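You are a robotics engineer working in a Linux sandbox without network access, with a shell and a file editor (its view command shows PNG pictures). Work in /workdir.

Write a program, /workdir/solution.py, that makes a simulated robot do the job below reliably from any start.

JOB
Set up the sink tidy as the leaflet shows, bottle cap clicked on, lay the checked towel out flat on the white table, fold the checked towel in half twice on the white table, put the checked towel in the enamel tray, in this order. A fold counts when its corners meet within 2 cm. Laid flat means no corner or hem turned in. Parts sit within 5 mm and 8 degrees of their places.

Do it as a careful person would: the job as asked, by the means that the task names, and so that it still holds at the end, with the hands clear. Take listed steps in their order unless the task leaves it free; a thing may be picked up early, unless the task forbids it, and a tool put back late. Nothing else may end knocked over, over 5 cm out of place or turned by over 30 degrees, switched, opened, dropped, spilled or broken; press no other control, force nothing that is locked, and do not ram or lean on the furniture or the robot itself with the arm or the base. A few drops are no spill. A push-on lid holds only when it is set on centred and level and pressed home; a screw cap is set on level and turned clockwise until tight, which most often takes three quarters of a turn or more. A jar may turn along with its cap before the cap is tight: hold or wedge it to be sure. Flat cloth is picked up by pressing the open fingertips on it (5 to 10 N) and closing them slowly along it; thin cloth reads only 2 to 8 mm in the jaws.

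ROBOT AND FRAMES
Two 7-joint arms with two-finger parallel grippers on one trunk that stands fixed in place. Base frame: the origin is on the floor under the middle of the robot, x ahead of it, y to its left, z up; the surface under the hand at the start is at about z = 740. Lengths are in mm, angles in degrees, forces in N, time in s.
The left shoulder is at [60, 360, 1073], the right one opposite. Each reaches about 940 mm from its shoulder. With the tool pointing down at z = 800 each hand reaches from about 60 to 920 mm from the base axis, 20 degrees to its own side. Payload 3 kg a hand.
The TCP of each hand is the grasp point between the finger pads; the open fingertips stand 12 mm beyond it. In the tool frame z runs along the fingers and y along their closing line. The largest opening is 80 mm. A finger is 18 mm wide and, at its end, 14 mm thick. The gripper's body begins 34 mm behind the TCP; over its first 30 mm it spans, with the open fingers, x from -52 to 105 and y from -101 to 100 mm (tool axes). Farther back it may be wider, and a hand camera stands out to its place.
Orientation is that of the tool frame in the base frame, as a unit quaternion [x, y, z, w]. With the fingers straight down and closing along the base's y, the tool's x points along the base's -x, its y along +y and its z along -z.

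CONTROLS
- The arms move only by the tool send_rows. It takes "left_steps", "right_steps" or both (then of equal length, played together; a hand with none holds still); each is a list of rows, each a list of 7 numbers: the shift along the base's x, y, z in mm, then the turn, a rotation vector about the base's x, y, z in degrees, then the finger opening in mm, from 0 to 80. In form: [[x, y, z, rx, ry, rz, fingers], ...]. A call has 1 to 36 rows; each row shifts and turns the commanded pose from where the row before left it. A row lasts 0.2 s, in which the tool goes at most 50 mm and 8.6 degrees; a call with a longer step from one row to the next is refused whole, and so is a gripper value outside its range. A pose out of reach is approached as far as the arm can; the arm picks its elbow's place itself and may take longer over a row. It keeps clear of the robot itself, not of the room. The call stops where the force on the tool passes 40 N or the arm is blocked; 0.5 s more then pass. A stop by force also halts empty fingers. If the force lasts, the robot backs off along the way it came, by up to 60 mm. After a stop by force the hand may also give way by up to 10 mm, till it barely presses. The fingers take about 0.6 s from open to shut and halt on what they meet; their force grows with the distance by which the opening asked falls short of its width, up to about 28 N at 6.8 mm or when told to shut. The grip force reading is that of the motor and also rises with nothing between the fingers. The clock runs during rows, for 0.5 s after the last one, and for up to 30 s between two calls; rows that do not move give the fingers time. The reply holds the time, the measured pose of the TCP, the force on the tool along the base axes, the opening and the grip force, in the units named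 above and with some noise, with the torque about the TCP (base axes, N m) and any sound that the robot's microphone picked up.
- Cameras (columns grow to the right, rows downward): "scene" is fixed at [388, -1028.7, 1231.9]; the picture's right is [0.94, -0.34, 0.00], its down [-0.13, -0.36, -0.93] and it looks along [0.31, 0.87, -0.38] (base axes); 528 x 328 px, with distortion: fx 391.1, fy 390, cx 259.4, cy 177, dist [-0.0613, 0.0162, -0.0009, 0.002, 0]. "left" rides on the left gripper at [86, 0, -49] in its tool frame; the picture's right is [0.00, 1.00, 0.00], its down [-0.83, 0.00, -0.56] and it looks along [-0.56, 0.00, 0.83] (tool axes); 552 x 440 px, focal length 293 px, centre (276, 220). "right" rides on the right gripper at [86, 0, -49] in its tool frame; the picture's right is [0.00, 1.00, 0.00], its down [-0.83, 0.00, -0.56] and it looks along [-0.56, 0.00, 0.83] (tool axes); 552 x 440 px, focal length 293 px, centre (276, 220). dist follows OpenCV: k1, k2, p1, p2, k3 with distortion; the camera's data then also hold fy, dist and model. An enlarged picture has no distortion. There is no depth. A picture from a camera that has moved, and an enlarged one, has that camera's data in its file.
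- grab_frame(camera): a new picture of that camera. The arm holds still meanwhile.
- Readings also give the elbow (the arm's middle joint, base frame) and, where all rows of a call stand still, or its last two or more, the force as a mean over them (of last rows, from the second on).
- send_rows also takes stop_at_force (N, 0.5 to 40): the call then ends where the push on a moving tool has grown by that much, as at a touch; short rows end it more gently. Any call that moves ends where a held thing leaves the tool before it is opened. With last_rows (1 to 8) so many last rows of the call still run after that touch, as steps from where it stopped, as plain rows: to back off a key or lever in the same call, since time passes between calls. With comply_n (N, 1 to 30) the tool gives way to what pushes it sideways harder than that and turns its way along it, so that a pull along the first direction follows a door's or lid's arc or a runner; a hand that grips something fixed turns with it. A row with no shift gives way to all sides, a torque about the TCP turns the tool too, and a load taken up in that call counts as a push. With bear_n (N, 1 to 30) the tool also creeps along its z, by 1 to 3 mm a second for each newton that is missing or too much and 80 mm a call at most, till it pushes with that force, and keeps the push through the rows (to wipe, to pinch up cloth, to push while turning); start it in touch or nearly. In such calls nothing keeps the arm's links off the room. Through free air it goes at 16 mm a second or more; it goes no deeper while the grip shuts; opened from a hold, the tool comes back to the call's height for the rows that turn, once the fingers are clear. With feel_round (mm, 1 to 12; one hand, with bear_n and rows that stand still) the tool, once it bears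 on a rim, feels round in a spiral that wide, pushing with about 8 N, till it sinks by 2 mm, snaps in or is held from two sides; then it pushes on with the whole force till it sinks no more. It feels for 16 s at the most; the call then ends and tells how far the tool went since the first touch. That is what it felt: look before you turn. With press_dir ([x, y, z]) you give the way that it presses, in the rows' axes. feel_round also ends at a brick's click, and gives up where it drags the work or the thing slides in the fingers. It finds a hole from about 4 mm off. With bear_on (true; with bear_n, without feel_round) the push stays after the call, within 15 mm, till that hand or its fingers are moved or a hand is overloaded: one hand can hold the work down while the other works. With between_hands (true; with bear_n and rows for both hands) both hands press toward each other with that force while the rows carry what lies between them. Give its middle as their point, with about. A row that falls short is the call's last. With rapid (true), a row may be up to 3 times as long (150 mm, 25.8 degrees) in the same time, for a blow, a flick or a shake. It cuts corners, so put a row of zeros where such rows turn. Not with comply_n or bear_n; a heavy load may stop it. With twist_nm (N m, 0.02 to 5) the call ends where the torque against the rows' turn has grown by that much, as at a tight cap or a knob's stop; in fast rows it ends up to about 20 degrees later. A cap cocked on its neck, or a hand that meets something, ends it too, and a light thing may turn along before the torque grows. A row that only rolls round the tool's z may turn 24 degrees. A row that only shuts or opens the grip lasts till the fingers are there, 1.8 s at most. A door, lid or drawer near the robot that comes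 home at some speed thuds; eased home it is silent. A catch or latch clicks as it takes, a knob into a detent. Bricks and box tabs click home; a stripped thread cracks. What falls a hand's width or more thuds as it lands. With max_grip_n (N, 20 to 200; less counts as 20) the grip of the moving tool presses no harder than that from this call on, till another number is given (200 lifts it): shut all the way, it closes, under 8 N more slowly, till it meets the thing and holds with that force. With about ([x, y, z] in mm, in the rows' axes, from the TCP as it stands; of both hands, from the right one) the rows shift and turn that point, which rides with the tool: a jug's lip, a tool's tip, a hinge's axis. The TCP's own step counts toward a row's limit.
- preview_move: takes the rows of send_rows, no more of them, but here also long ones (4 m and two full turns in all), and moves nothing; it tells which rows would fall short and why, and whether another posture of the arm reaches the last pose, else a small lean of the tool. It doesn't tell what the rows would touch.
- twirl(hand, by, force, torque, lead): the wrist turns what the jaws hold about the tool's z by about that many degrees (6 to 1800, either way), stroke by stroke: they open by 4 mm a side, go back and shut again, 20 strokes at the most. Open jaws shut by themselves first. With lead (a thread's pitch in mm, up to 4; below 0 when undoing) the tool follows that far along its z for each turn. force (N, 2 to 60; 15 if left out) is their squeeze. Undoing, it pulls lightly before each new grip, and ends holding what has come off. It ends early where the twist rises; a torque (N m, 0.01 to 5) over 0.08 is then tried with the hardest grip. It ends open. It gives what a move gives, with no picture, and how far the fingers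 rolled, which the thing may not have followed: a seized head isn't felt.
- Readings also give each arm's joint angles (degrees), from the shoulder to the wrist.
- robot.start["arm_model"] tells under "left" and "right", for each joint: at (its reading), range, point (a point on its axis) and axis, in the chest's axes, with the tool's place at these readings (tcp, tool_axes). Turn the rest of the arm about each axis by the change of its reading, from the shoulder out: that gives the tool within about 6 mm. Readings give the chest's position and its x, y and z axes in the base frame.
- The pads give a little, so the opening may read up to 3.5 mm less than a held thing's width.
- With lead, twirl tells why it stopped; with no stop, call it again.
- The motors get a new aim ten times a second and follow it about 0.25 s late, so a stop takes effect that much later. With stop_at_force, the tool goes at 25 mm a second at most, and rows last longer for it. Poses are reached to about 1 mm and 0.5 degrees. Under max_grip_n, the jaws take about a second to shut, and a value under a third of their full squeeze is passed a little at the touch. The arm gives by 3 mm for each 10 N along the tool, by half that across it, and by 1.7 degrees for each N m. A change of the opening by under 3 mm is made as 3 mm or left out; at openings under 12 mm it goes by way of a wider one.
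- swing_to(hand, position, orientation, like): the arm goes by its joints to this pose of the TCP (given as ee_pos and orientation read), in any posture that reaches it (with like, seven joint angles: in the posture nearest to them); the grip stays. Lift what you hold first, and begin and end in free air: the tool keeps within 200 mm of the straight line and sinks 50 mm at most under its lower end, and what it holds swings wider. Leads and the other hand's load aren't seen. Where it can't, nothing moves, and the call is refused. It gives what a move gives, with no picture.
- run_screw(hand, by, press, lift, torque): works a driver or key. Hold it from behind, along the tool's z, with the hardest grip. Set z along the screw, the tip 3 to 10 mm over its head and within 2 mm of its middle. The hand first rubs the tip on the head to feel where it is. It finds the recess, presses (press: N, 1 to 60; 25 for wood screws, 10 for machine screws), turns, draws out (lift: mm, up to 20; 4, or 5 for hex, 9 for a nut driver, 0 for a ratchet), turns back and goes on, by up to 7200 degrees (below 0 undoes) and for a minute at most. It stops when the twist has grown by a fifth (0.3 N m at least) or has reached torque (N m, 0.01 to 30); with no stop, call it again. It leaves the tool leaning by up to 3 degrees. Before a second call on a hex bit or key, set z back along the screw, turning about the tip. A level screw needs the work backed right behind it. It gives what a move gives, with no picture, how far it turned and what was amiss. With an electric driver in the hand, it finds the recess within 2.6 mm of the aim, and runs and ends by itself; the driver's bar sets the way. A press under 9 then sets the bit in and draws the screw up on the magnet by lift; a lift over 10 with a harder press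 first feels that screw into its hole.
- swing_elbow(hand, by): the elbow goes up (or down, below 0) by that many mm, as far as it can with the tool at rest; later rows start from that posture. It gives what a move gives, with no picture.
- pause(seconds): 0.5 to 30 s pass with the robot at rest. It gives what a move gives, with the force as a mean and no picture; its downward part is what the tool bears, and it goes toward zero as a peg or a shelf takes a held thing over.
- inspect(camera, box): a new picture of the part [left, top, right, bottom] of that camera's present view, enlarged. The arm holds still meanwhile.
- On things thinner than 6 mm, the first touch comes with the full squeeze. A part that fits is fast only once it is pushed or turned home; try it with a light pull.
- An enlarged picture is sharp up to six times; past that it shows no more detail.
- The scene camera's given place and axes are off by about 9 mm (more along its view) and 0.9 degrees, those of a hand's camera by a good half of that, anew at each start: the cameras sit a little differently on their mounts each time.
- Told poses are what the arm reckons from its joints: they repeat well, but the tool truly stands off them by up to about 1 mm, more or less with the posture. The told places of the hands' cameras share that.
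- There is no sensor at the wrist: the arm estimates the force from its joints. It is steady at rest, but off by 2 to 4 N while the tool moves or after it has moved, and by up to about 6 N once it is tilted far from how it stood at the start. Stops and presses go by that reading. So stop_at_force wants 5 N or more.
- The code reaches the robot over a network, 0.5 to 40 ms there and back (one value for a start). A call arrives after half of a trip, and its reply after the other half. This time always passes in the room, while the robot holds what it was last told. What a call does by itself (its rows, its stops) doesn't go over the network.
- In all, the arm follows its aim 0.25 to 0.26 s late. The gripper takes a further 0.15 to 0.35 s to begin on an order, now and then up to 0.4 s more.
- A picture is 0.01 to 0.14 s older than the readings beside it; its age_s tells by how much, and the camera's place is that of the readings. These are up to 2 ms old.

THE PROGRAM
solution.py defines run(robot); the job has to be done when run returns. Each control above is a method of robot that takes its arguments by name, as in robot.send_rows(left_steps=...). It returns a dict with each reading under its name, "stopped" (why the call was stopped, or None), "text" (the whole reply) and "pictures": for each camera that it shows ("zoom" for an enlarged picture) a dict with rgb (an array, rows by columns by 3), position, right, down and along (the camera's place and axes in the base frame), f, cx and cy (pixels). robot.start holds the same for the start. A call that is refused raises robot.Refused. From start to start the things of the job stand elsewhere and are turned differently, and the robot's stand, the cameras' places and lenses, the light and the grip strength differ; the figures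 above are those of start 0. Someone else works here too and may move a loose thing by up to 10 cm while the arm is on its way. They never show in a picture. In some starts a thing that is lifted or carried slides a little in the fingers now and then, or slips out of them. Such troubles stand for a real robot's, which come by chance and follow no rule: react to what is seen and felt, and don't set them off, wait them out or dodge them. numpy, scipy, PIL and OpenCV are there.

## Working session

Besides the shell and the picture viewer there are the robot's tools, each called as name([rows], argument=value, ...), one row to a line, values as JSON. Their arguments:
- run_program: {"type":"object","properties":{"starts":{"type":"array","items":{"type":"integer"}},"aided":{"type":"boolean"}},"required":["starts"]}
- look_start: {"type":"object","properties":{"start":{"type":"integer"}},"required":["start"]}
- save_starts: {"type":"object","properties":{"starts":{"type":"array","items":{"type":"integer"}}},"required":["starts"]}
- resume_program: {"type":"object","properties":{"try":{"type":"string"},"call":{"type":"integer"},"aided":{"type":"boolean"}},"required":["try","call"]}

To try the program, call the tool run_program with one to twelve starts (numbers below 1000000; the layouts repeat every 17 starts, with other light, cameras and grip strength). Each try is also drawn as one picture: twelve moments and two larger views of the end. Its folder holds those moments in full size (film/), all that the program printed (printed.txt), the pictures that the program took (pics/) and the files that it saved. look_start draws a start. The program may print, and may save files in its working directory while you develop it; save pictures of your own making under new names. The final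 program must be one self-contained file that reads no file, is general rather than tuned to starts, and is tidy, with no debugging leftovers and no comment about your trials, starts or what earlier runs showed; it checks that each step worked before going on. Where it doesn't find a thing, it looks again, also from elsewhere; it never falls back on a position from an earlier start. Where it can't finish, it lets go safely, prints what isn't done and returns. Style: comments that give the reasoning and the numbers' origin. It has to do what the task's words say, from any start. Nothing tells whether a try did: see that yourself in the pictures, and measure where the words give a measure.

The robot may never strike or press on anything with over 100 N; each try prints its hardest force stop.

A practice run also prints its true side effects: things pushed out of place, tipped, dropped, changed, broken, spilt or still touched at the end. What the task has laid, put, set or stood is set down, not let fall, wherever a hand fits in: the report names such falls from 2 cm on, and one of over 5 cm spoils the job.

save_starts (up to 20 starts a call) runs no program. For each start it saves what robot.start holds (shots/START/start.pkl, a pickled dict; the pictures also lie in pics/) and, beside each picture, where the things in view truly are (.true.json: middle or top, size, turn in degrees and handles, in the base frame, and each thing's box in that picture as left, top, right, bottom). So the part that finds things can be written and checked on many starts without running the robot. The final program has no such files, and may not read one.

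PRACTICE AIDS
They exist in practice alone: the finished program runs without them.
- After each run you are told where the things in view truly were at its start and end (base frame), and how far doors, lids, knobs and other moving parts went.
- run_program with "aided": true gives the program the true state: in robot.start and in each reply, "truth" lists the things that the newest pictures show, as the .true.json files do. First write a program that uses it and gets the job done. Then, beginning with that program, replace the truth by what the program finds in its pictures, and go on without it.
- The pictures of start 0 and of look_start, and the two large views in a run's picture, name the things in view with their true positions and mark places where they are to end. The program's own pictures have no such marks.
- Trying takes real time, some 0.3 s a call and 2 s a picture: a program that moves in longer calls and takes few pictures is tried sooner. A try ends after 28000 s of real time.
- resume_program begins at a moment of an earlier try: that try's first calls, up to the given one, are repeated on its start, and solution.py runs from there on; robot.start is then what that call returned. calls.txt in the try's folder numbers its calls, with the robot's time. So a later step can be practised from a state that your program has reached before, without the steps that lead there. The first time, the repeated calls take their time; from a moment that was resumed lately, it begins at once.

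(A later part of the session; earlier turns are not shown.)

```bash
cd /workdir && cat src/c2_view.py src/c3_find.py src/c4_cloth.py src/z_dbg.py
```

```text
def ramp(value, low, high):
    return np.clip((value - low) / (high - low), 0, 1)


def colour_maps(rgb, tone):
    """The bounds lie between the things' colours as measured under many lights."""
    smooth = cv2.GaussianBlur(rgb, (0, 0), 0.6)
    bright = smooth.sum(axis=2)
    white = np.median(smooth[bright >= np.percentile(bright, 70)], axis=0)
    red, green, blue = np.moveaxis(smooth / white, -1, 0)
    total = red + green + blue + 0.08
    warm, sunny = np.log((red + 0.04) / (green + 0.04)), np.log((green + 0.04) / (blue + 0.04))
    yellow = ramp(sunny - 3.3 * warm, 0.05, 0.2) * ramp(warm, -0.12, 0) * ramp(green - blue, 0.1, 0.2)
    grey = ramp(np.abs(warm) + np.abs(sunny), 0.35, 0.2)
    grain = tone.mean(axis=2) - cv2.GaussianBlur(tone.mean(axis=2), (0, 0), 2)
    grain = cv2.GaussianBlur(np.abs(grain), (0, 0), 1.5)
    maps = {'red': np.minimum(red - green, 2 * (red - green - 2 * (green - blue))) / total,
            'wood': ramp(red - blue, 0.15, 0.25) * ramp(sunny - warm, -0.02, 0.06) * (1 - yellow),
            'yellow': yellow,
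            'green': ramp(-warm, 0.12, 0.3) * ramp(sunny, 0.02, 0.12),
            'blue': ramp(-warm, 0.02, 0.07) * ramp(-sunny, 0.03, 0.09),
            'black': ramp(total / 3, 0.45, 0.3) * grey,
            'steel': ramp(grain - np.median(grain), 0.004, 0.03) * cv2.erode(grey, np.ones((5, 5), np.uint8)),
            'white': np.minimum(total / 3, 1)}
    return {name: values.astype(np.float32) for name, values in maps.items()}


class View:
    """A picture of a hand's camera."""

    def __init__(self, picture, opening, mount):
        self.rgb = picture['rgb'].astype(np.float32)
        self.focal, self.centre = picture['f'], np.array([picture['cx'], picture['cy']]) - 0.5
        self.told_eye = np.array(picture['position'], float)
        self.told_axes = np.array([picture['right'], picture['down'], picture['along']], float).T
        self.tone = np.log(cv2.GaussianBlur(self.rgb, (0, 0), 0.7) + 40)
        self.colours = {}
        self.correct(mount)
        self.free = self.outside_fingers(opening)

    def correct(self, mount):
        """The mount is the camera's true shift (mm) and turn (degrees) from its told place, in its own axes."""
        self.eye = self.told_eye + self.told_axes @ mount[:3]
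        self.axes = self.told_axes @ Rotation.from_rotvec(mount[3:], degrees=True).as_matrix()

    def project(self, points):
        seen = (points - self.eye) @ self.axes
        return seen[..., :2] / np.maximum(seen[..., 2:], 1) * self.focal + self.centre

    def rays(self, pixels):
        return np.c_[(pixels - self.centre) / self.focal, np.ones(len(pixels))] @ self.axes.T

    def outside_fingers(self, opening):
        free = np.ones(self.rgb.shape[:2], np.float32)
        free[:3] = free[-3:] = free[:, :3] = free[:, -3:] = 0
        for side in (-1, 1):
            finger = np.vstack([grid([-11, 11], side * (opening / 2 + np.array([-1.5, 17])), [13, -12]),
                                grid([-14, 14], side * (opening / 2 + np.array([6, 42])), [-36])])
            hull = self.project(((finger - CAMERA_AT) @ CAMERA_AXES) @ self.told_axes.T + self.told_eye)
            cv2.fillConvexPoly(free, cv2.convexHull(hull.astype(np.int32)), 0)
        return free

    def shows(self, points, things):
        """Which points are in the picture, and hidden neither by the fingers nor by the things."""
        shown = sample(self.free, self.project(points)[None])[0] > 0.99
        toward = self.eye - points
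        toward /= np.linalg.norm(toward, axis=1, keepdims=True)
        sight = points[:, None] + toward[:, None] * np.arange(7, 150, 5)[:, None]
        for name, (place, margin) in things.items():
            shown &= distance_to(name, place, sight).min(axis=1) > margin
        return shown

    def colour(self, name):
        """A map of how much each pixel has the named colour, with the table taken as white."""
        if not self.colours:
            self.colours = colour_maps(self.rgb, self.tone)
        return self.colours[name]

    def contrast(self, pixels, normals, brighter):
        """How sharply the colour changes across the normals; with brighter, only a change to a lighter one counts."""
        change = sample(self.tone, pixels + 0.6 * normals) - sample(self.tone, pixels - 0.6 * normals)
        return np.linalg.norm(np.maximum(change, 0) if brighter else change, axis=-1)


def sample(image, pixels):
    pixels = pixels.astype(np.float32)
    return cv2.remap(image, pixels[..., 0], pixels[..., 1], cv2.INTER_LINEAR)


def match_edges(view, name, things, span):
    """Pairs the thing's edge points with the picture's edges. A wide span looks for one shift of the whole
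    outline, a narrow one searches across each edge. Gives rows of (own point, pixel, normal, contrast)."""
    place = things[name]
    edges = edges_of(name, to_own(place, view.eye))
    points = to_base(place, edges[:, :3])
    shown = view.shows(points, {other: (at, -0.8 if other == name else 2) for other, at in things.items()})
    if shown.sum() < 8:
        return np.empty((0, 8))
    edges, points = edges[shown], points[shown]
    pixels = view.project(points)
    along = view.project(points + edges[:, 3:] @ axes_of(place).T) - pixels
    along /= np.linalg.norm(along, axis=1, keepdims=True) + 1e-9
    normals = along[:, ::-1] * [1, -1]
    normals *= np.sign(((pixels - view.project(place[:3])) * normals).sum(axis=1, keepdims=True) + 1e-9)
    brighter = name == 'tray'  # its dark wall has an inner edge as sharp as the outer one
    if span > 6:
        shifts = grid(*[np.arange(-span, span + 1)] * 2, [0])[:, :2]
        score = np.sqrt(view.contrast(pixels[:, None] + shifts, normals[:, None], brighter)).mean(axis=0)
        return np.c_[edges[:, :3], pixels + shifts[score.argmax()], normals, np.ones(len(pixels))]
    offsets = np.arange(-span - 0.5, span + 0.6, 0.5)
    across = pixels[:, None] + offsets[:, None] * normals[:, None]
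    contrast = sum(view.contrast(across + k * along[:, None], normals[:, None], brighter)
                   for k in (-1.2, 0, 1.2)) / 3
    before, at, after = contrast[:, :-2], contrast[:, 1:-1], contrast[:, 2:]
    peaks = np.where((at > before) & (at >= after), at * np.exp(-(offsets[1:-1] / span) ** 2), 0)
    best = np.arange(len(peaks)), peaks.argmax(axis=1)
    fine = 0.25 * (before - after)[best] / np.minimum((before - 2 * at + after)[best], -1e-6)
    found = pixels + (offsets[1:-1][best[1]] + np.clip(fine, -0.3, 0.3))[:, None] * normals
    return np.c_[edges[:, :3], found, normals, np.where(peaks[best] > 0, at[best], 0)]


def fit_together(things, free, views, spans, mount=None):
    """Fits the free components of the things' places to the edges in the views, and the camera's mount if one is
    given (it is changed in place). Gives the places and, by name, the share of the outline that was met."""
    things = {name: place.copy() for name, place in things.items()}
    slots = [(name, k) for name in free for k in free[name]]
    for span in spans:
        matches = [(name, view, match_edges(view, name, things, span)) for name in free for view in views]
        weights = np.minimum(np.concatenate([rows[:, 7] for _, _, rows in matches]) / 0.25, 1)
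        if len(weights) < 15:
            return things, dict.fromkeys(free, 0.0)
        first = np.array([things[name][k] for name, k in slots])

        def misses(values):
            for (name, k), value in zip(slots, values):
                things[name][k] = value
            if mount is not None:
                mount[:] = values[len(slots):]
                for view in views:
                    view.correct(mount)
            return np.concatenate([((view.project(to_base(things[name], rows[:, :3])) - rows[:, 3:5]) * rows[:, 5:7])
                                   .sum(axis=1) for name, view, rows in matches])

        def cost(values):
            miss = misses(values)
            # The small terms hold what the pictures leave open; mounts are off by about 3 mm and 0.3 degrees.
            return np.r_[weights * miss / (1 + (miss / (0.25 * span)) ** 2) ** 0.25,
                         (values[:len(slots)] - first) * 0.02,
                         values[len(slots):] / np.repeat([3, 0.3], 3) if mount is not None else []]

        miss = misses(least_squares(cost, np.r_[first, mount if mount is not None else []], max_nfev=15).x)
    met = (np.abs(miss) < 1.3) & (weights > 0.25)
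    owner = np.concatenate([[name] * len(rows) for name, _, rows in matches])
    return things, {name: met[owner == name].sum() / max((owner == name).sum(), 15) for name in free}


def fit(name, place, views, others, free, spans=(9, 4, 2.5, 2), mount=None):
    things, met = fit_together({**others, name: place}, {name: free}, views, spans, mount)
    return things[name], met[name]
def rings(*sizes):
    """Points on level rings, each given by radius and height."""
    return np.vstack([np.c_[radius * circle(10), np.full(10, height)] for radius, height in sizes])


def printed(*spots):
    """Points on the leaflet, each given by its distance to the right and its height."""
    return np.array([(right, LEAFLET_LEAN * up, up) for right, up in spots])


def around(length, width, height):
    return np.vstack([grid([-length / 2, length / 2], width * np.array([-0.3, 0, 0.3]), [height]),
                      grid(length * np.array([-0.35, -0.12, 0.12, 0.35]), [-width / 2, width / 2], [height])])


# Where a thing shows a colour (weight above 0) and where, beside it, that colour has ended (below 0).
MARKS = {
    'tidy': [('wood', 1, np.vstack([around(144, 100, 32), grid([0], [-20, 10], [32])])), ('wood', -1, around(182, 136, 20))],
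    'tray': [('blue', 1, around(205, 290, 15)), ('blue', -1, around(262, 346, 15))],
    'sponge': [('yellow', 0.75, grid([-34, -12, 12, 34], [-4], [35, 55])), ('green', 0.25, grid([-30, 0, 30], [9], [55])),
               ('yellow', -1, around(108, 44, 45))],
    'cup': [('steel', 0.6, rings((26, 66))), ('steel', 0.4, rings((20, 40), (20, 54))),
            ('steel', -0.8, rings((44, 30), (42, 66)))],
    'brush': [('wood', 1, rings((12, 30), (3, 60), (8, 88))), ('wood', -1, rings((36, 30), (32, 85)))],
    'bottle': [('green', 1, rings((16, 15), (18, 82), (5, 108))), ('green', -1, rings((42, 25), (40, 80)))],
    'cap': [('black', 1, rings((9, 8), (2, 20))), ('black', -1, rings((25, 10)))],
    'leaflet': [('wood', 0.5, printed((110, 40), (150, 38), (190, 38), (112, 82), (188, 82), (150, 65), (15, 60), (50, 50),
                                      (78, 50), (-150, 170), (-175, 175), (-120, 175))),
                ('green', 0.35, printed((-137, 78), (-137, 50), (-50, 22), (65, 78), (186, 55))),
                ('black', 0.15, printed((-50, 63), (-14, 115))),
                ('white', 0.5, printed((150, 22), (150, 100), (100, 40), (40, 25), (-95, 75), (-10, 70), (-175, 100))),
                ('white', -0.5, printed((110, 60), (190, 75), (60, 45), (-137, 75), (-50, 63), (65, 78)))]}
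# The pitch and roll at which a part can come to rest when it has fallen; the cap also rests on its spout.
FALLEN = {'sponge': [(0, 90), (0, -90), (90, 0)], 'cup': [(0, 90)], 'brush': [(0, 94)], 'bottle': [(0, 90)],
          'cap': [(0, 90), (0, 132)]}


def hull_of(name):
    """Points on a thing's surface, in its own frame."""
    if name in PROFILES:
        return rings(*PROFILES[name])
    length, width, top = BLOCKS[name]
    return grid(np.linspace(-length, length, 5) / 2, [-width / 2, width / 2], [0, top])


def middle_of(name):
    return np.array([0, 0, 0 if name == 'leaflet' else hull_of(name)[:, 2].max() / 2])


def resting(name, spots, turn):
    """The places of a thing that rests on the table, turned so, with its middle over each of the spots."""
    axes = axes_of(np.r_[0, 0, 0, turn])
    foot = TABLE if name == 'leaflet' else TABLE - (hull_of(name) @ axes[2]).min()
    return np.c_[spots - (axes @ middle_of(name))[:2], np.tile(np.r_[foot, turn], (len(spots), 1))]


def likeness(name, places, views):
    """How well the views show the thing's colours, for places that are all turned alike: 1 at best, 0 for none."""
    score = 0
    for colour, weight, marks in MARKS[name]:
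        points = places[:, None, :3] + marks @ axes_of(places[0]).T
        shown, found = 0.2, 0
        for view in views:
            pixels = view.project(points)
            free = sample(view.free, pixels)
            shown, found = shown + free.mean(axis=1), found + (free * sample(view.colour(colour), pixels)).mean(axis=1)
        score = score + weight * found / shown
    return score


def search(name, views, spots, turns, count=4):
    """The likeliest places of a thing that differ from each other, with their likeness, the best first."""
    places = np.array([resting(name, spots, turn) for turn in turns])
    scores = np.array([likeness(name, alike, views) for alike in places])
    found = []
    for _ in range(count):
        turn, spot = np.unravel_index(scores.argmax(), scores.shape)
        found.append((places[turn, spot], scores[turn, spot]))
        alike = np.abs(wrap(turns - turns[turn])).max(axis=1) < 35
        scores[np.ix_(alike, np.linalg.norm(spots - spots[spot], axis=1) < 25)] = -np.inf
    return found


def plan_grid(low, high, step):
    return grid(*[np.arange(a, b + 1, step) for a, b in zip(low, high)], [0])[:, :2]


def table_edge(views, axis, across, along):
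    """Where, of the values across on that axis, the dark floor gives way to the white table; None if nowhere."""
    plan = np.meshgrid(across, along, indexing='ij')
    points = np.dstack([plan[axis], plan[1 - axis], np.full(plan[0].shape, TABLE)])
    steps, shown = 0, 8
    for view in views:
        pixels = view.project(points)
        white, free = sample(view.colour('white'), pixels), sample(view.free, pixels) > 0.99
        both = free[4:] & free[:-4]
        steps, shown = steps + ((white[4:] - white[:-4]) * both).sum(axis=1), shown + both.sum(axis=1)
    steps = ndimage.gaussian_filter1d(steps / shown, 1)
    log('    edge', across[2 + steps.argmax()], round(float(steps.max()), 2))  #D
    return across[2 + steps.argmax()] if steps.max() > 0.08 else None


def label_yaw(place, views, others):
    """The yaw of the bottle, whose label covers 124 degrees about its own -y; None if neither end of it was seen."""
    angles = np.arange(0, 360, 2)
    normals = np.c_[heading(angles).T, np.zeros(len(angles))]
    votes = np.zeros(len(angles))
    for view in views:
        for height in (41, 55, 69):
            points = place[:3] + 26.5 * normals + [0, 0, height]
            toward = view.eye - points
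            distance = np.linalg.norm(toward, axis=1)
            facing = np.maximum((toward * normals).sum(axis=1) / distance - 0.15, 0) * 200 / distance
            green = sample(view.colour('green'), view.project(points)[None])[0]
            votes += (0.5 - green) * facing * view.shows(points, {name: (at, 2) for name, at in others.items()})
    scores = ndimage.uniform_filter1d(votes, 63, mode='wrap') * 63
    best = scores.argmax()
    beside = np.abs(wrap(angles - angles[best])) > 7
    log('   label', angles[best] + 90, round(scores[best] - scores[beside].max(), 2))  #D
    return angles[best] + 90.0 if scores[best] - scores[beside].max() > 2 else None


def locate(name, views, others, low, high, fallen=False):
    """The place of a thing whose middle lies between low and high, or None. The colours name a few places, and the
    edges decide between them."""
    spots = plan_grid(low, high, {'tidy': 10, 'tray': 16, 'sponge': 6}.get(name, 7 if fallen else 4))
    for other, place in others.items():
        spots = spots[distance_to(other, place, np.c_[spots, np.full(len(spots), TABLE + 5)]) > 8]
    rests = [(0, 0)] + (FALLEN[name] if fallen else [])
    turns = np.array([(yaw, *rest) for rest in rests
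                      for yaw in (range(0, 360, 15) if name in BLOCKS or any(rest) else [0])], float)
    best, merit = None, 1.0
    for place, like in search(name, views, spots, turns, 6 if fallen else 4) if len(spots) else []:
        if like > 0.25:
            place, met = fit(name, place, views, others, loose(name, place))
            like = likeness(name, place[None], views)[0]
            log('   ', name, place.round().tolist(), round(float(like), 2), round(met, 2))  #D
            if met > 0.5 and like + met > merit:
                best, merit = place, like + met
    return best


def loose(name, place):
    """The components of a resting thing's place that its outline tells."""
    return (0, 1, 3) if name in BLOCKS or place[4:].any() else (0, 1)


def locate_leaflet(views, front):
    """It stands at the back of the table, roughly facing the robot. Two rounds, the second finer."""
    place = np.array([front + 470, -250, TABLE, -90, 0, 0.0])
    for span, step, turn in (((140, 300), 10, 30), ((12, 12), 3, 6)):
        turns = np.array([(place[3] + yaw, 0, 0) for yaw in np.linspace(-turn, turn, 13)])
        place, like = search('leaflet', views, plan_grid(place[:2] - span, place[:2] + span, step), turns, 1)[0]
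    log('    leaflet', place.round().tolist(), round(float(like), 2))  #D
    return place if like > 0.45 else None
class Cloth:
    """The towel's outline on the table, as a map with one cell for each mm."""
    ORIGIN, SHAPE = np.array([150, -450]), (900, 1250)

    def __init__(self, view, height=2):
        cells = np.dstack([*(np.indices(self.SHAPE) + self.ORIGIN[:, None, None]), np.full(self.SHAPE, TABLE + height)])
        pixels = view.project(cells)
        self.seen = sample(view.free, pixels) > 0.99
        redness = sample(view.colour('red'), pixels) * self.seen
        # Glare pales the red, so the checks are told from the stripes by the deepest red around them.
        red = (redness > np.maximum(0.05, 0.5 * cv2.dilate(redness, np.ones((41, 41), np.uint8)).clip(0, 0.4)))
        red = cv2.morphologyEx(red.astype(np.uint8), cv2.MORPH_OPEN, np.ones((3, 3), np.uint8))
        # The pale stripes between the red checks are 12 mm wide.
        whole = cv2.morphologyEx(red | (redness > 0.12), cv2.MORPH_CLOSE, np.ones((19, 19), np.uint8))
        outlines = cv2.findContours(whole, cv2.RETR_EXTERNAL, cv2.CHAIN_APPROX_NONE)[0]
        self.mask = np.zeros(self.SHAPE, np.uint8)
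        self.area = 0
        if outlines:
            outline = max(outlines, key=cv2.contourArea)
            cv2.fillPoly(self.mask, [outline], 1)
            self.area = int(self.mask.sum())
            self.outline = (outline[:, 0, ::-1] + self.ORIGIN).astype(float)
            self.middle = np.array(ndimage.center_of_mass(self.mask)) + self.ORIGIN
            count, _, stats, centres = cv2.connectedComponentsWithStats(red & self.mask)
            self.checks = count - 1
            self.squares = centres[(stats[:, 4] > 640) & (stats[:, 4] < 1050), ::-1] + self.ORIGIN
            self.whole = self.seen[cv2.dilate(self.mask, np.ones((7, 7), np.uint8)) > 0].all()
            self.turn = wrap(-cv2.minAreaRect(outline)[2], 0, 90)
            self.ahead, self.left = heading(self.turn), heading(self.turn + 90)
            self.size = np.ptp(self.outline @ np.c_[self.ahead, self.left], axis=0)

    def corner(self, ahead, left):
        """The corner on the far (1) or near (-1), and the left (1) or right (-1) side."""
        return self.outline[np.argmax(self.outline @ (ahead * self.ahead + left * self.left))]

    def side_from(self, corner, roughly):
        """The direction of the side that runs from a corner roughly that way."""
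        away = self.outline - corner
        ring = away[np.abs(np.linalg.norm(away, axis=1) - 65) < 2]
        return unit(ring[np.argmax(ring @ roughly)]) if len(ring) else roughly

    def covers(self, points):
        cells = np.clip(np.round(points - self.ORIGIN).astype(int), 0, np.subtract(self.SHAPE, 1))
        return self.mask[cells[..., 0], cells[..., 1]] > 0

    def edge(self, near, outward):
        """How far the cloth reaches beyond a point near its edge (below 0: it ends before the point)."""
        steps = np.arange(-70, 70)
        on = self.covers(near + np.outer(steps, outward))
        return steps[on][-1] if on.any() else steps[0]

    def spot_along(self, near, outward, opening, inset=10):
        """Where fingers that close along the edge stand with both tips on the cloth."""
        along = np.array([-outward[1], outward[0]])
        reach = min(self.edge(near + side * (opening / 2 + 2) * along, outward) for side in (-1, 0, 1))
        return near + (reach - inset) * outward
import pickle
NAMES = {'tidy': 'sink tidy', 'sponge': 'dish sponge', 'cup': 'brush cup', 'brush': 'pot brush', 'bottle': 'soap bottle', 'cap': 'bottle cap', 'tray': 'enamel tray', 'leaflet': 'sink tidy leaflet'}
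def log(*a):
    with open('log.txt', 'a') as f: print(*a, file=f)
class Dbg:
    n = 0
TRUTH = {}; W = {}
def keep(rig, picture, name):
    Dbg.n += 1
    truth(rig)
    if name: pickle.dump({'pic': picture, 'truth': rig.state.get('truth'), 'state': {k: v for k, v in rig.state.items() if k not in ('pictures', 'arm_model')}}, open(f'{Dbg.n:03d}_{name}.pkl', 'wb'))
def snap(rig, cam, name=''):
    keep(rig, rig.call('grab_frame', camera=cam)['pictures'][cam], name)
def truth(rig):
    TRUTH.update({t['name']: t for t in rig.state.get('truth') or []})
    for k, n in NAMES.items():
        if n in TRUTH:
            t = TRUTH[n]; p = np.array([*t['centre'][:2], t['foot_top_z'][0], t['yaw'], 0, 0], float)
            if k == 'leaflet': p[:2] -= 96 * heading(p[3] + 90)
            W[k] = p
    return TRUTH
def tw(rig, tag=''):
    t = truth(rig).get('checked towel')
    if not t: log(f"  [{rig.state['time_s']:.0f}] {tag}"); return None
    c = np.array(t['own_corners'])
    log(f"  [{rig.state['time_s']:.0f}] towel {tag}", c.round().astype(int).tolist(), t['top_z'], t['lies_open'], 'sides', sides(c), 'spread', spread4(c), 'w', rig.width('left'), rig.width('right'))
    return c
def sides(t): return [round(np.linalg.norm(t[i] - t[i - 1])) for i in (1, 2, 3, 0)]
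def spread4(t): return round(max(np.linalg.norm(a - b) for a in t for b in t))
def T(self, tag, cam='left'):
    if TRUTH: snap(self.rig, cam, tag); tw(self.rig, tag)
def report(self, tag):
    t = tw(self.rig, tag); c = self.cloth
    if c.area: log('   cloth', c.area, len(c.squares), c.whole, c.size.round(), round(c.turn), [c.corner(*s).astype(int).tolist() for s in ((-1, -1), (1, -1), (1, 1), (-1, 1))])
    if t is None: return
    if tag == 'smooth': print('flat', sides(t), TRUTH['checked towel']['top_z'], end='; ')
    if tag == 'fold1': print('F1', (t[1] - t[0])[:2].astype(int), (t[2] - t[3])[:2].astype(int), end='; ')
    if tag in ('fold2', 'loaded', 'end'): print(tag, spread4(t), (t - t[1])[[0, 2, 3], :2].astype(int).tolist(), end='; ')
def tray_truth(self):
    if TRUTH: snap(self.rig, 'left'); log('   tray', W['tray'].round().tolist(), self.room.things['tray'].round().tolist())
def say(rig, tag, hands=HANDS):
    log(f"[{rig.state['time_s']:.0f}] {tag}:", '; '.join(f"{h[0]} p={rig.measured(h)[:3].round(1).tolist()} F={rig.force(h).tolist()} w={rig.width(h)}" for h in hands))
def errors(room, *names):
    log('   err', *[f"{n} {np.r_[(to_base(p, middle_of(n))[:2] - (TRUTH[NAMES[n]]['centre'][:2] if n != 'leaflet' else W[n][:2])), wrap(p[3] - W[n][3], 0, 180 if n == 'tray' else 360) if n not in ('cup', 'cap', 'brush') else 0].round(1).tolist()}" + (f" rest {p[4:]} true {TRUTH[NAMES[n]]['tilt']}" if p[4:].any() or TRUTH[NAMES[n]]['tilt'] > 5 else '') for n, p in room.things.items() if n in W and (not names or n in names)])
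def seated(rig, name):
    if name not in W: return ''
    return 'true', (to_own(W['tidy'], W[name][:3]) - SEATS[name]).round(1).tolist(), round(wrap(W[name][3] - W['tidy'][3])), TRUTH[NAMES[name]]['tilt']
```

run_program(starts=[29,30,31,32,33,34,35,36,37,38,39,40], aided=true)

```text
start 29: the program ran to its end; ended at 359 s after 204 calls; force stops 0; side effects: none; picture: runs/052_start29/film.png
truly, at the start (base frame, mm): sink tidy middle [569.0, -488.0, 756.0], turned 111.0 degrees; dish sponge middle [574.0, -193.0, 769.0], turned 39.0 degrees; brush cup middle [502.0, -340.0, 773.0], turned 87.0 degrees; pot brush middle [410.0, -201.0, 790.0], turned -48.0 degrees; soap bottle middle [622.0, -300.0, 797.0], turned -16.0 degrees; bottle cap middle [409.0, -362.0, 753.0], turned 29.0 degrees; checked towel middle [635.0, 89.0, 753.0], its own corners [[447.0, 47.0, 741.0], [748.0, -78.0, 741.0], [820.0, 126.0, 743.0], [520.0, 257.0, 741.0]], 40% lying open; white table top [725.0, 20.0, 740.0], turned 90.0 degrees; towel tray top [602.0, 428.0, 744.0], turned -72.0 degrees; enamel tray middle [602.0, 428.0, 754.0], turned -72.0 degrees
truly, at the end (base frame, mm): sink tidy middle [569.0, -488.0, 756.0], turned 111.0 degrees; dish sponge middle [535.0, -501.0, 775.0], turned 111.0 degrees; brush cup middle [598.0, -519.0, 779.0], turned 67.0 degrees; pot brush middle [598.0, -520.0, 800.0], turned -88.0 degrees; soap bottle middle [622.0, -300.0, 797.0], turned -16.0 degrees; bottle cap middle [409.0, -362.0, 753.0], turned 29.0 degrees; checked towel middle [635.0, 89.0, 753.0], its own corners [[447.0, 47.0, 741.0], [748.0, -78.0, 741.0], [820.0, 126.0, 743.0], [520.0, 257.0, 741.0]], 40% lying open; towel tray top [602.0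, 428.0, 744.0], turned -72.0 degrees; enamel tray middle [602.0, 428.0, 754.0], turned -72.0 degrees; sink tidy leaflet middle [916.0, -248.0, 873.0], turned -93.0 degrees
GAVE UP the bottle is not in its place

start 30: the program ran to its end; ended at 155 s after 94 calls; force stops 0; side effects: none; picture: runs/052_start30/film.png
truly, at the start (base frame, mm): sink tidy middle [422.0, -391.0, 756.0], turned -86.0 degrees; dish sponge middle [534.0, -273.0, 769.0], turned -12.0 degrees; brush cup middle [565.0, -406.0, 773.0], turned 86.0 degrees; pot brush middle [330.0, -244.0, 790.0], turned -163.0 degrees; soap bottle middle [418.0, -130.0, 797.0], turned 108.0 degrees; bottle cap middle [294.0, -412.0, 753.0], turned -124.0 degrees; checked towel middle [533.0, 79.0, 753.0], its own corners [[353.0, 10.0, 741.0], [668.0, -71.0, 741.0], [711.0, 141.0, 742.0], [395.0, 227.0, 741.0]], 39% lying open; white table top [625.0, 70.0, 740.0], turned 90.0 degrees; towel tray top [564.0, 404.0, 744.0], turned -69.0 degrees; enamel tray middle [564.0, 404.0, 754.0], turned -69.0 degrees; sink tidy leaflet middle [820.0, -266.0, 873.0], turned -98.0 degrees
truly, at the end (base frame, mm): sink tidy middle [422.0, -391.0, 756.0], turned -86.0 degrees; dish sponge middle [457.0, -389.0, 775.0], turned -86.0 degrees; brush cup middle [404.0, -354.0, 779.0], turned 100.0 degrees; pot brush middle [404.0, -355.0, 800.0], turned 170.0 degrees; soap bottle middle [408.0, -432.0, 803.0], turned -87.0 degrees; bottle cap middle [408.0, -432.0, 860.0], turned -109.0 degrees; checked towel middle [533.0, 79.0, 753.0], its own corners [[353.0, 10.0, 741.0], [668.0, -71.0, 741.0], [711.0, 141.0, 742.0], [395.0, 227.0, 741.0]], 39% lying open; towel tray top [564.0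, 404.0, 744.0], turned -69.0 degrees; enamel tray middle [564.0, 404.0, 754.0], turned -69.0 degrees
[([0.4, -0.9, -0.0], 0, 0), ([0.8, 0.6, -0.0], -174, 0), ([1.8, 0.6, -0.0], -104, 0), ([0.9, -0.8, -0.0], -1, 0), ([0.9, -0.8, 1.0], -23, 0)]

start 31: the program crashed; ended at 192 s after 102 calls; force stops 0; side effects: none; picture: runs/052_start31/film.png
truly, at the start (base frame, mm): sink tidy middle [651.0, -427.0, 756.0], turned 88.0 degrees; dish sponge middle [656.0, -252.0, 769.0], turned -161.0 degrees; brush cup middle [525.0, -396.0, 773.0], turned -123.0 degrees; pot brush middle [445.0, -340.0, 790.0], turned 96.0 degrees; soap bottle middle [630.0, -565.0, 797.0], turned -135.0 degrees; bottle cap middle [550.0, -255.0, 753.0], turned -83.0 degrees; checked towel middle [630.0, 1.0, 753.0], its own corners [[511.0, -150.0, 741.0], [823.0, -58.0, 741.0], [753.0, 145.0, 742.0], [435.0, 59.0, 741.0]], 40% lying open; white table top [725.0, -30.0, 740.0], turned 90.0 degrees; towel tray top [629.0, 381.0, 744.0], turned -83.0 degrees; enamel tray middle [629.0, 381.0, 754.0], turned -83.0 degrees
truly, at the end (base frame, mm): sink tidy middle [652.0, -428.0, 756.0], turned 87.0 degrees; dish sponge middle [617.0, -426.0, 775.0], turned 87.0 degrees; brush cup middle [666.0, -466.0, 779.0], turned -116.0 degrees; pot brush middle [665.0, -466.0, 800.0], turned 83.0 degrees; soap bottle middle [669.0, -389.0, 803.0], turned 86.0 degrees; bottle cap middle [551.0, -255.0, 753.0], turned -82.0 degrees; checked towel middle [630.0, 1.0, 753.0], its own corners [[511.0, -150.0, 741.0], [823.0, -58.0, 741.0], [753.0, 145.0, 742.0], [435.0, 59.0, 741.0]], 40% lying open; white table top [725.0, -30.0, 740.0], turned 90.0 degrees; towel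 tray top [629.0, 381.0, 744.0], turned -83.0 degrees; enamel tray middle [629.0, 381.0, 754.0], turned -83.0 degrees; sink tidy leaflet middle [972.0, -314.0, 873.0], turned -90.0 degrees
Traceback (most recent call last):
  File "solution.py", line 1541, in run
    Assembly(room).build(); say(rig, 'built')
    ~~~~~~~~~~~~~~~~~~~~^^
  File "solution.py", line 1109, in build
    elif self.put(name) and self.is_seated(name):
         ~~~~~~~~^^^^^^
  File "solution.py", line 1091, in put
    room.find('tidy', tidy[:2])
    ~~~~~~~~~^^^^^^^^^^^^^^^^^^
  File "solution.py", line 896, in find
    place = locate(name, views, self.things, np.maximum(low, near - 220), np.minimum(high, near + 220), True)
  File "solution.py", line 611, in locate
    rests = [(0, 0)] + (FALLEN[name] if fallen else [])
                        ~~~~~~^^^^^^
KeyError: 'tidy'

start 32: the program ran to its end; ended at 358 s after 203 calls; force stops 0; side effects: none; picture: runs/052_start32/film.png
truly, at the start (base frame, mm): sink tidy middle [461.0, -420.0, 756.0], turned -55.0 degrees; dish sponge middle [648.0, -460.0, 769.0], turned 70.0 degrees; brush cup middle [460.0, -197.0, 773.0], turned -39.0 degrees; pot brush middle [680.0, -267.0, 790.0], turned 75.0 degrees; soap bottle middle [770.0, -428.0, 797.0], turned -33.0 degrees; bottle cap middle [616.0, -208.0, 753.0], turned 78.0 degrees; checked towel middle [589.0, 123.0, 753.0], its own corners [[475.0, -31.0, 741.0], [784.0, 72.0, 741.0], [708.0, 271.0, 743.0], [391.0, 177.0, 741.0]], 39% lying open; white table top [725.0, 70.0, 740.0], turned 90.0 degrees; towel tray top [685.0, 453.0, 744.0], turned -88.0 degrees; enamel tray middle [685.0, 453.0, 754.0], turned -88.0 degrees
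truly, at the end (base frame, mm): sink tidy middle [461.0, -419.0, 756.0], turned -56.0 degrees; dish sponge middle [491.0, -397.0, 775.0], turned -56.0 degrees; brush cup middle [425.0, -395.0, 779.0], turned -72.0 degrees; pot brush middle [426.0, -395.0, 800.0], turned 60.0 degrees; soap bottle middle [770.0, -428.0, 797.0], turned -33.0 degrees; bottle cap middle [616.0, -208.0, 753.0], turned 78.0 degrees; checked towel middle [589.0, 123.0, 753.0], its own corners [[475.0, -31.0, 741.0], [784.0, 72.0, 741.0], [708.0, 271.0, 743.0], [391.0, 177.0, 741.0]], 39% lying open; towel tray top [685.0, 453.0, 744.0], turned -88.0 degrees; enamel tray middle [685.0, 453.0, 754.0], turned -88.0 degrees; sink tidy leaflet middle [963.0, -159.0, 873.0], turned -86.0 degrees
GAVE UP the bottle is not in its place

start 33: the program ran to its end; ended at 164 s after 96 calls; force stops 0; side effects: none; picture: runs/052_start33/film.png
truly, at the start (base frame, mm): sink tidy middle [671.0, -328.0, 756.0], turned -47.0 degrees; dish sponge middle [568.0, -133.0, 769.0], turned 110.0 degrees; brush cup middle [370.0, -210.0, 773.0], turned -44.0 degrees; pot brush middle [488.0, -375.0, 790.0], turned 40.0 degrees; soap bottle middle [521.0, -234.0, 797.0], turned 51.0 degrees; bottle cap middle [484.0, -457.0, 753.0], turned 135.0 degrees; checked towel middle [516.0, 81.0, 750.0], its own corners [[394.0, -72.0, 741.0], [709.0, 12.0, 741.0], [646.0, 216.0, 741.0], [323.0, 137.0, 741.0]], 44% lying open; white table top [675.0, 70.0, 740.0], turned 90.0 degrees; towel tray top [510.0, 395.0, 744.0], turned -101.0 degrees; sink tidy leaflet middle [910.0, -220.0, 873.0], turned -90.0 degrees; enamel tray middle [510.0, 395.0, 754.0], turned -101.0 degrees
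truly, at the end (base frame, mm): sink tidy middle [671.0, -328.0, 756.0], turned -47.0 degrees; dish sponge middle [698.0, -303.0, 775.0], turned -46.0 degrees; brush cup middle [632.0, -310.0, 779.0], turned -61.0 degrees; pot brush middle [631.0, -312.0, 800.0], turned 53.0 degrees; soap bottle middle [687.0, -367.0, 803.0], turned -46.0 degrees; bottle cap middle [687.0, -367.0, 860.0], turned 149.0 degrees; checked towel middle [516.0, 81.0, 750.0], its own corners [[394.0, -72.0, 741.0], [709.0, 12.0, 741.0], [646.0, 216.0, 741.0], [323.0, 137.0, 741.0]], 44% lying open; white table top [675.0, 70.0, 740.0], turned 90.0 degrees; towel tray top [510.0, 395.0, 744.0], turned -101.0 degrees; sink tidy leaflet middle [910.0, -220.0, 873.0], turned -90.0 degrees; enamel tray middle [510.0, 395.0, 754.0], turned -101.0 degrees
[([0.1, 0.8, 0.0], 1, 0), ([-0.8, -0.2, 0.0], -14, 0), ([0.0, -2.3, 0.0], 100, 0), ([0.4, 1.1, 0.0], 1, 0), ([0.4, 1.1, 1.0], -164, 0)]

start 34: the program ran to its end; ended at 142 s after 81 calls; force stops 0; side effects: none; picture: runs/052_start34/film.png
truly, at the start (base frame, mm): sink tidy middle [501.0, -283.0, 756.0], turned 154.0 degrees; dish sponge middle [700.0, -323.0, 769.0], turned -46.0 degrees; brush cup middle [405.0, -141.0, 773.0], turned -103.0 degrees; pot brush middle [437.0, -440.0, 790.0], turned 97.0 degrees; soap bottle middle [525.0, -425.0, 797.0], turned -146.0 degrees; bottle cap middle [484.0, -151.0, 753.0], turned 22.0 degrees; checked towel middle [544.0, 117.0, 753.0], its own corners [[408.0, -19.0, 741.0], [729.0, 38.0, 741.0], [683.0, 244.0, 741.0], [356.0, 197.0, 741.0]], 39% lying open; white table top [675.0, 70.0, 740.0], turned 90.0 degrees; towel tray top [580.0, 491.0, 744.0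], turned -74.0 degrees; sink tidy leaflet middle [865.0, -259.0, 873.0], turned -86.0 degrees
truly, at the end (base frame, mm): sink tidy middle [501.0, -283.0, 756.0], turned 154.0 degrees; dish sponge middle [484.0, -317.0, 775.0], turned -26.0 degrees; brush cup middle [405.0, -141.0, 773.0], turned -103.0 degrees; pot brush middle [437.0, -440.0, 790.0], turned 97.0 degrees; soap bottle middle [525.0, -425.0, 797.0], turned -146.0 degrees; bottle cap middle [484.0, -151.0, 753.0], turned 22.0 degrees; checked towel middle [544.0, 117.0, 753.0], its own corners [[408.0, -19.0, 741.0], [729.0, 38.0, 741.0], [683.0, 244.0, 741.0], [356.0, 197.0, 741.0]], 39% lying open; white table top [675.0, 70.0, 740.0], turned 90.0 degrees; towel tray top [580.0, 491.0, 744.0], turned -74.0 degrees
GAVE UP the sponge is not to be found

start 35: the program crashed; ended at 45 s after 31 calls; force stops 0; side effects: none; picture: runs/052_start35/film.png
truly, at the start (base frame, mm): sink tidy middle [645.0, -353.0, 756.0], turned 104.0 degrees; dish sponge middle [804.0, -208.0, 769.0], turned 76.0 degrees; brush cup middle [484.0, -126.0, 773.0], turned 142.0 degrees; pot brush middle [471.0, -431.0, 790.0], turned -110.0 degrees; soap bottle middle [797.0, -318.0, 797.0], turned 29.0 degrees; bottle cap middle [691.0, -201.0, 753.0], turned 121.0 degrees; checked towel middle [659.0, 128.0, 753.0], its own corners [[506.0, 11.0, 741.0], [832.0, 24.0, 741.0], [812.0, 240.0, 743.0], [484.0, 232.0, 741.0]], 39% lying open; white table top [775.0, 70.0, 740.0], turned 90.0 degrees; towel tray top [650.0, 488.0, 744.0], turned -78.0 degrees
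truly, at the end (base frame, mm): sink tidy middle [645.0, -353.0, 756.0], turned 104.0 degrees; dish sponge middle [804.0, -208.0, 769.0], turned 76.0 degrees; brush cup middle [484.0, -126.0, 773.0], turned 142.0 degrees; pot brush middle [471.0, -431.0, 790.0], turned -110.0 degrees; soap bottle middle [797.0, -318.0, 797.0], turned 29.0 degrees; bottle cap middle [691.0, -201.0, 753.0], turned 121.0 degrees; checked towel middle [659.0, 128.0, 753.0], its own corners [[506.0, 11.0, 741.0], [832.0, 24.0, 741.0], [812.0, 240.0, 743.0], [484.0, 232.0, 741.0]], 39% lying open; towel tray top [650.0, 488.0, 744.0], turned -78.0 degrees; enamel tray middle [650.0, 488.0, 754.0], turned -78.0 degrees; sink tidy leaflet middle [997.0, -199.0, 873.0], turned -86.0 degrees
Traceback (most recent call last):
  File "solution.py", line 1539, in run
    room.survey(); s = TIDYX.index(int(W['tidy'][0])); log('front', room.front, TRUTH['white table']['top'][0] - 365)
                       ~~~~~~~~~~~^^^^^^^^^^^^^^^^^^^
ValueError: 645 is not in list

start 36: the program ran to its end; ended at 97 s after 58 calls; force stops 0; side effects: none; picture: runs/052_start36/film.png
truly, at the start (base frame, mm): sink tidy middle [609.0, -203.0, 756.0], turned 89.0 degrees; dish sponge middle [761.0, -268.0, 769.0], turned 138.0 degrees; brush cup middle [544.0, -384.0, 773.0], turned -134.0 degrees; pot brush middle [626.0, -448.0, 790.0], turned -7.0 degrees; soap bottle middle [770.0, -157.0, 797.0], turned -179.0 degrees; bottle cap middle [458.0, -405.0, 753.0], turned -19.0 degrees; checked towel middle [654.0, 69.0, 753.0], its own corners [[467.0, 23.0, 741.0], [771.0, -95.0, 741.0], [839.0, 110.0, 742.0], [535.0, 234.0, 741.0]], 40% lying open; white table top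 [775.0, 70.0, 740.0], turned 90.0 degrees; towel tray top [747.0, 500.0, 744.0], turned -79.0 degrees; enamel tray middle [747.0, 500.0, 754.0], turned -79.0 degrees
truly, at the end (base frame, mm): sink tidy middle [609.0, -203.0, 756.0], turned 89.0 degrees; dish sponge middle [572.0, -203.0, 775.0], turned 89.0 degrees; brush cup middle [544.0, -384.0, 773.0], turned -134.0 degrees; pot brush middle [626.0, -448.0, 790.0], turned -7.0 degrees; soap bottle middle [770.0, -157.0, 797.0], turned -179.0 degrees; bottle cap middle [458.0, -405.0, 753.0], turned -19.0 degrees; checked towel middle [654.0, 69.0, 753.0], its own corners [[467.0, 23.0, 741.0], [771.0, -95.0, 741.0], [839.0, 110.0, 742.0], [535.0, 234.0, 741.0]], 40% lying open; white table top [775.0, 70.0, 740.0], turned 90.0 degrees; towel tray top [747.0, 500.0, 744.0], turned -79.0 degrees
GAVE UP the sponge is not to be found

start 37: the program crashed; ended at 89 s after 50 calls; force stops 0; side effects: none; picture: runs/052_start37/film.png
truly, at the start (base frame, mm): sink tidy middle [547.0, -189.0, 756.0], turned -180.0 degrees; dish sponge middle [768.0, -227.0, 769.0], turned 130.0 degrees; brush cup middle [463.0, -427.0, 773.0], turned 123.0 degrees; pot brush middle [809.0, -451.0, 790.0], turned 165.0 degrees; soap bottle middle [595.0, -325.0, 797.0], turned 81.0 degrees; bottle cap middle [475.0, -540.0, 753.0], turned -65.0 degrees; checked towel middle [700.0, 41.0, 753.0], its own corners [[542.0, -69.0, 741.0], [868.0, -70.0, 741.0], [861.0, 142.0, 743.0], [530.0, 152.0, 741.0]], 39% lying open; white table top [775.0, 20.0, 740.0], turned 90.0 degrees; towel tray top [684.0, 377.0, 744.0], turned -90.0 degrees; enamel tray middle [684.0, 377.0, 754.0], turned -90.0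 degrees
truly, at the end (base frame, mm): sink tidy middle [547.0, -191.0, 756.0], turned -180.0 degrees; dish sponge middle [756.0, -213.0, 769.0], turned 131.0 degrees; brush cup middle [463.0, -427.0, 773.0], turned 123.0 degrees; pot brush middle [809.0, -451.0, 790.0], turned 165.0 degrees; soap bottle middle [595.0, -325.0, 797.0], turned 81.0 degrees; bottle cap middle [475.0, -540.0, 753.0], turned -65.0 degrees; checked towel middle [700.0, 41.0, 753.0], its own corners [[542.0, -69.0, 741.0], [868.0, -70.0, 741.0], [861.0, 142.0, 743.0], [530.0, 152.0, 741.0]], 39% lying open; towel tray top [684.0, 377.0, 744.0], turned -90.0 degrees; enamel tray middle [684.0, 377.0, 754.0], turned -90.0 degrees
Traceback (most recent call last):
  File "solution.py", line 1541, in run
    Assembly(room).build(); say(rig, 'built')
    ~~~~~~~~~~~~~~~~~~~~^^
  File "solution.py", line 1109, in build
    elif self.put(name) and self.is_seated(name):
         ~~~~~~~~^^^^^^
  File "solution.py", line 1091, in put
    room.find('tidy', tidy[:2])
    ~~~~~~~~~^^^^^^^^^^^^^^^^^^
  File "solution.py", line 896, in find
    place = locate(name, views, self.things, np.maximum(low, near - 220), np.minimum(high, near + 220), True)
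  File "solution.py", line 611, in locate
    rests = [(0, 0)] + (FALLEN[name] if fallen else [])
                        ~~~~~~^^^^^^
KeyError: 'tidy'

start 38: the program ran to its end; ended at 169 s after 97 calls; force stops 0; side effects: none; picture: runs/052_start38/film.png
truly, at the start (base frame, mm): sink tidy middle [568.0, -382.0, 756.0], turned -89.0 degrees; dish sponge middle [447.0, -419.0, 769.0], turned 113.0 degrees; brush cup middle [608.0, -208.0, 773.0], turned 59.0 degrees; pot brush middle [591.0, -505.0, 790.0], turned 111.0 degrees; soap bottle middle [777.0, -445.0, 797.0], turned -57.0 degrees; bottle cap middle [786.0, -341.0, 753.0], turned 35.0 degrees; checked towel middle [617.0, 6.0, 753.0], its own corners [[466.0, -114.0, 741.0], [791.0, -97.0, 741.0], [768.0, 119.0, 743.0], [440.0, 108.0, 741.0]], 40% lying open; white table top [775.0, 20.0, 740.0], turned 90.0 degrees; towel tray top [621.0, 330.0, 744.0], turned -92.0 degrees; enamel tray middle [621.0, 330.0, 754.0], turned -92.0 degrees
truly, at the end (base frame, mm): sink tidy middle [568.0, -382.0, 756.0], turned -89.0 degrees; dish sponge middle [605.0, -379.0, 775.0], turned -88.0 degrees; brush cup middle [552.0, -344.0, 779.0], turned 50.0 degrees; pot brush middle [600.0, -462.0, 787.0], turned 125.0 degrees; soap bottle middle [777.0, -445.0, 797.0], turned -57.0 degrees; bottle cap middle [786.0, -341.0, 753.0], turned 35.0 degrees; checked towel middle [617.0, 6.0, 753.0], its own corners [[466.0, -114.0, 741.0], [791.0, -97.0, 741.0], [768.0, 119.0, 743.0], [440.0, 108.0, 741.0]], 40% lying open; white table top [775.0, 20.0, 740.0], turned 90.0 degrees; towel tray top [621.0, 330.0, 744.0], turned -92.0 degrees; enamel tray middle [621.0, 330.0,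 754.0], turned -92.0 degrees
GAVE UP the brush is not to be found

start 39: the program ran to its end; ended at 160 s after 94 calls; force stops 0; side effects: none; picture: runs/052_start39/film.png
truly, at the start (base frame, mm): sink tidy middle [578.0, -408.0, 756.0], turned -125.0 degrees; dish sponge middle [714.0, -125.0, 769.0], turned -77.0 degrees; brush cup middle [398.0, -261.0, 773.0], turned -160.0 degrees; pot brush middle [499.0, -164.0, 790.0], turned -48.0 degrees; soap bottle middle [594.0, -224.0, 797.0], turned 150.0 degrees; bottle cap middle [346.0, -396.0, 753.0], turned 93.0 degrees; checked towel middle [568.0, 117.0, 753.0], its own corners [[387.0, 52.0, 741.0], [702.0, -34.0, 741.0], [747.0, 177.0, 747.0], [433.0, 268.0, 741.0]], 39% lying open; white table top [675.0, 70.0, 740.0], turned 90.0 degrees; towel tray top [567.0, 452.0, 744.0], turned -97.0 degrees; sink tidy leaflet middle [869.0, -265.0, 873.0], turned -87.0 degrees; enamel tray middle [567.0, 452.0, 754.0], turned -97.0 degrees
truly, at the end (base frame, mm): sink tidy middle [578.0, -408.0, 756.0], turned -125.0 degrees; dish sponge middle [606.0, -427.0, 775.0], turned -125.0 degrees; brush cup middle [587.0, -366.0, 779.0], turned 155.0 degrees; pot brush middle [587.0, -367.0, 800.0], turned -54.0 degrees; soap bottle middle [543.0, -430.0, 803.0], turned -126.0 degrees; bottle cap middle [543.0, -430.0, 860.0], turned 85.0 degrees; checked towel middle [568.0, 117.0, 753.0], its own corners [[387.0, 52.0, 741.0], [702.0, -34.0, 741.0], [747.0, 177.0, 747.0], [433.0, 268.0, 741.0]], 39% lying open; towel tray top [567.0, 452.0, 744.0], turned -97.0 degrees; enamel tray middle [567.0, 452.0, 754.0], turned -97.0 degrees; sink tidy leaflet middle [869.0, -265.0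, 873.0], turned -87.0 degrees
[([-0.5, -2.2, -0.0], 0, 0), ([-0.6, -0.7, -0.0], -80, 0), ([0.3, -0.1, -0.0], 71, 0), ([-0.9, -0.1, -0.0], -1, 0), ([-0.9, -0.1, 1.0], -150, 0)]

start 40: the program crashed; ended at 104 s after 62 calls; force stops 0; side effects: none; picture: runs/052_start40/film.png
truly, at the start (base frame, mm): sink tidy middle [513.0, -355.0, 756.0], turned 58.0 degrees; dish sponge middle [580.0, -150.0, 769.0], turned -112.0 degrees; brush cup middle [467.0, -193.0, 773.0], turned 142.0 degrees; pot brush middle [305.0, -273.0, 790.0], turned 16.0 degrees; soap bottle middle [678.0, -315.0, 797.0], turned 2.0 degrees; bottle cap middle [367.0, -187.0, 753.0], turned -106.0 degrees; checked towel middle [499.0, 157.0, 751.0], its own corners [[341.0, 42.0, 741.0], [667.0, 41.0, 741.0], [658.0, 255.0, 741.0], [327.0, 261.0, 741.0]], 43% lying open; white table top [625.0, 70.0, 740.0], turned 90.0 degrees; towel tray top [478.0, 461.0, 744.0], turned -69.0 degrees; sink tidy leaflet middle [842.0, -181.0, 873.0], turned -84.0 degrees
truly, at the end (base frame, mm): sink tidy middle [496.0, -379.0, 756.0], turned 62.0 degrees; dish sponge middle [465.0, -362.0, 787.0], turned 60.0 degrees; brush cup middle [467.0, -192.0, 773.0], turned 142.0 degrees; pot brush middle [305.0, -273.0, 790.0], turned 16.0 degrees; soap bottle middle [678.0, -315.0, 797.0], turned 2.0 degrees; bottle cap middle [367.0, -187.0, 753.0], turned -106.0 degrees; checked towel middle [499.0, 157.0, 751.0], its own corners [[341.0, 42.0, 741.0], [667.0, 41.0, 741.0], [658.0, 255.0, 741.0], [327.0, 261.0, 741.0]], 43% lying open; towel tray top [478.0, 461.0, 744.0], turned -69.0 degrees; enamel tray middle [478.0, 461.0, 754.0], turned -69.0 degrees; sink tidy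 leaflet middle [842.0, -181.0, 873.0], turned -84.0 degrees
Traceback (most recent call last):
  File "solution.py", line 1541, in run
    Assembly(room).build(); say(rig, 'built')
    ~~~~~~~~~~~~~~~~~~~~^^
  File "solution.py", line 1109, in build
    elif self.put(name) and self.is_seated(name):
         ~~~~~~~~^^^^^^
  File "solution.py", line 1091, in put
    room.find('tidy', tidy[:2])
    ~~~~~~~~~^^^^^^^^^^^^^^^^^^
  File "solution.py", line 896, in find
    place = locate(name, views, self.things, np.maximum(low, near - 220), np.minimum(high, near + 220), True)
  File "solution.py", line 611, in locate
    rests = [(0, 0)] + (FALLEN[name] if fallen else [])
                        ~~~~~~^^^^^^
KeyError: 'tidy'
```

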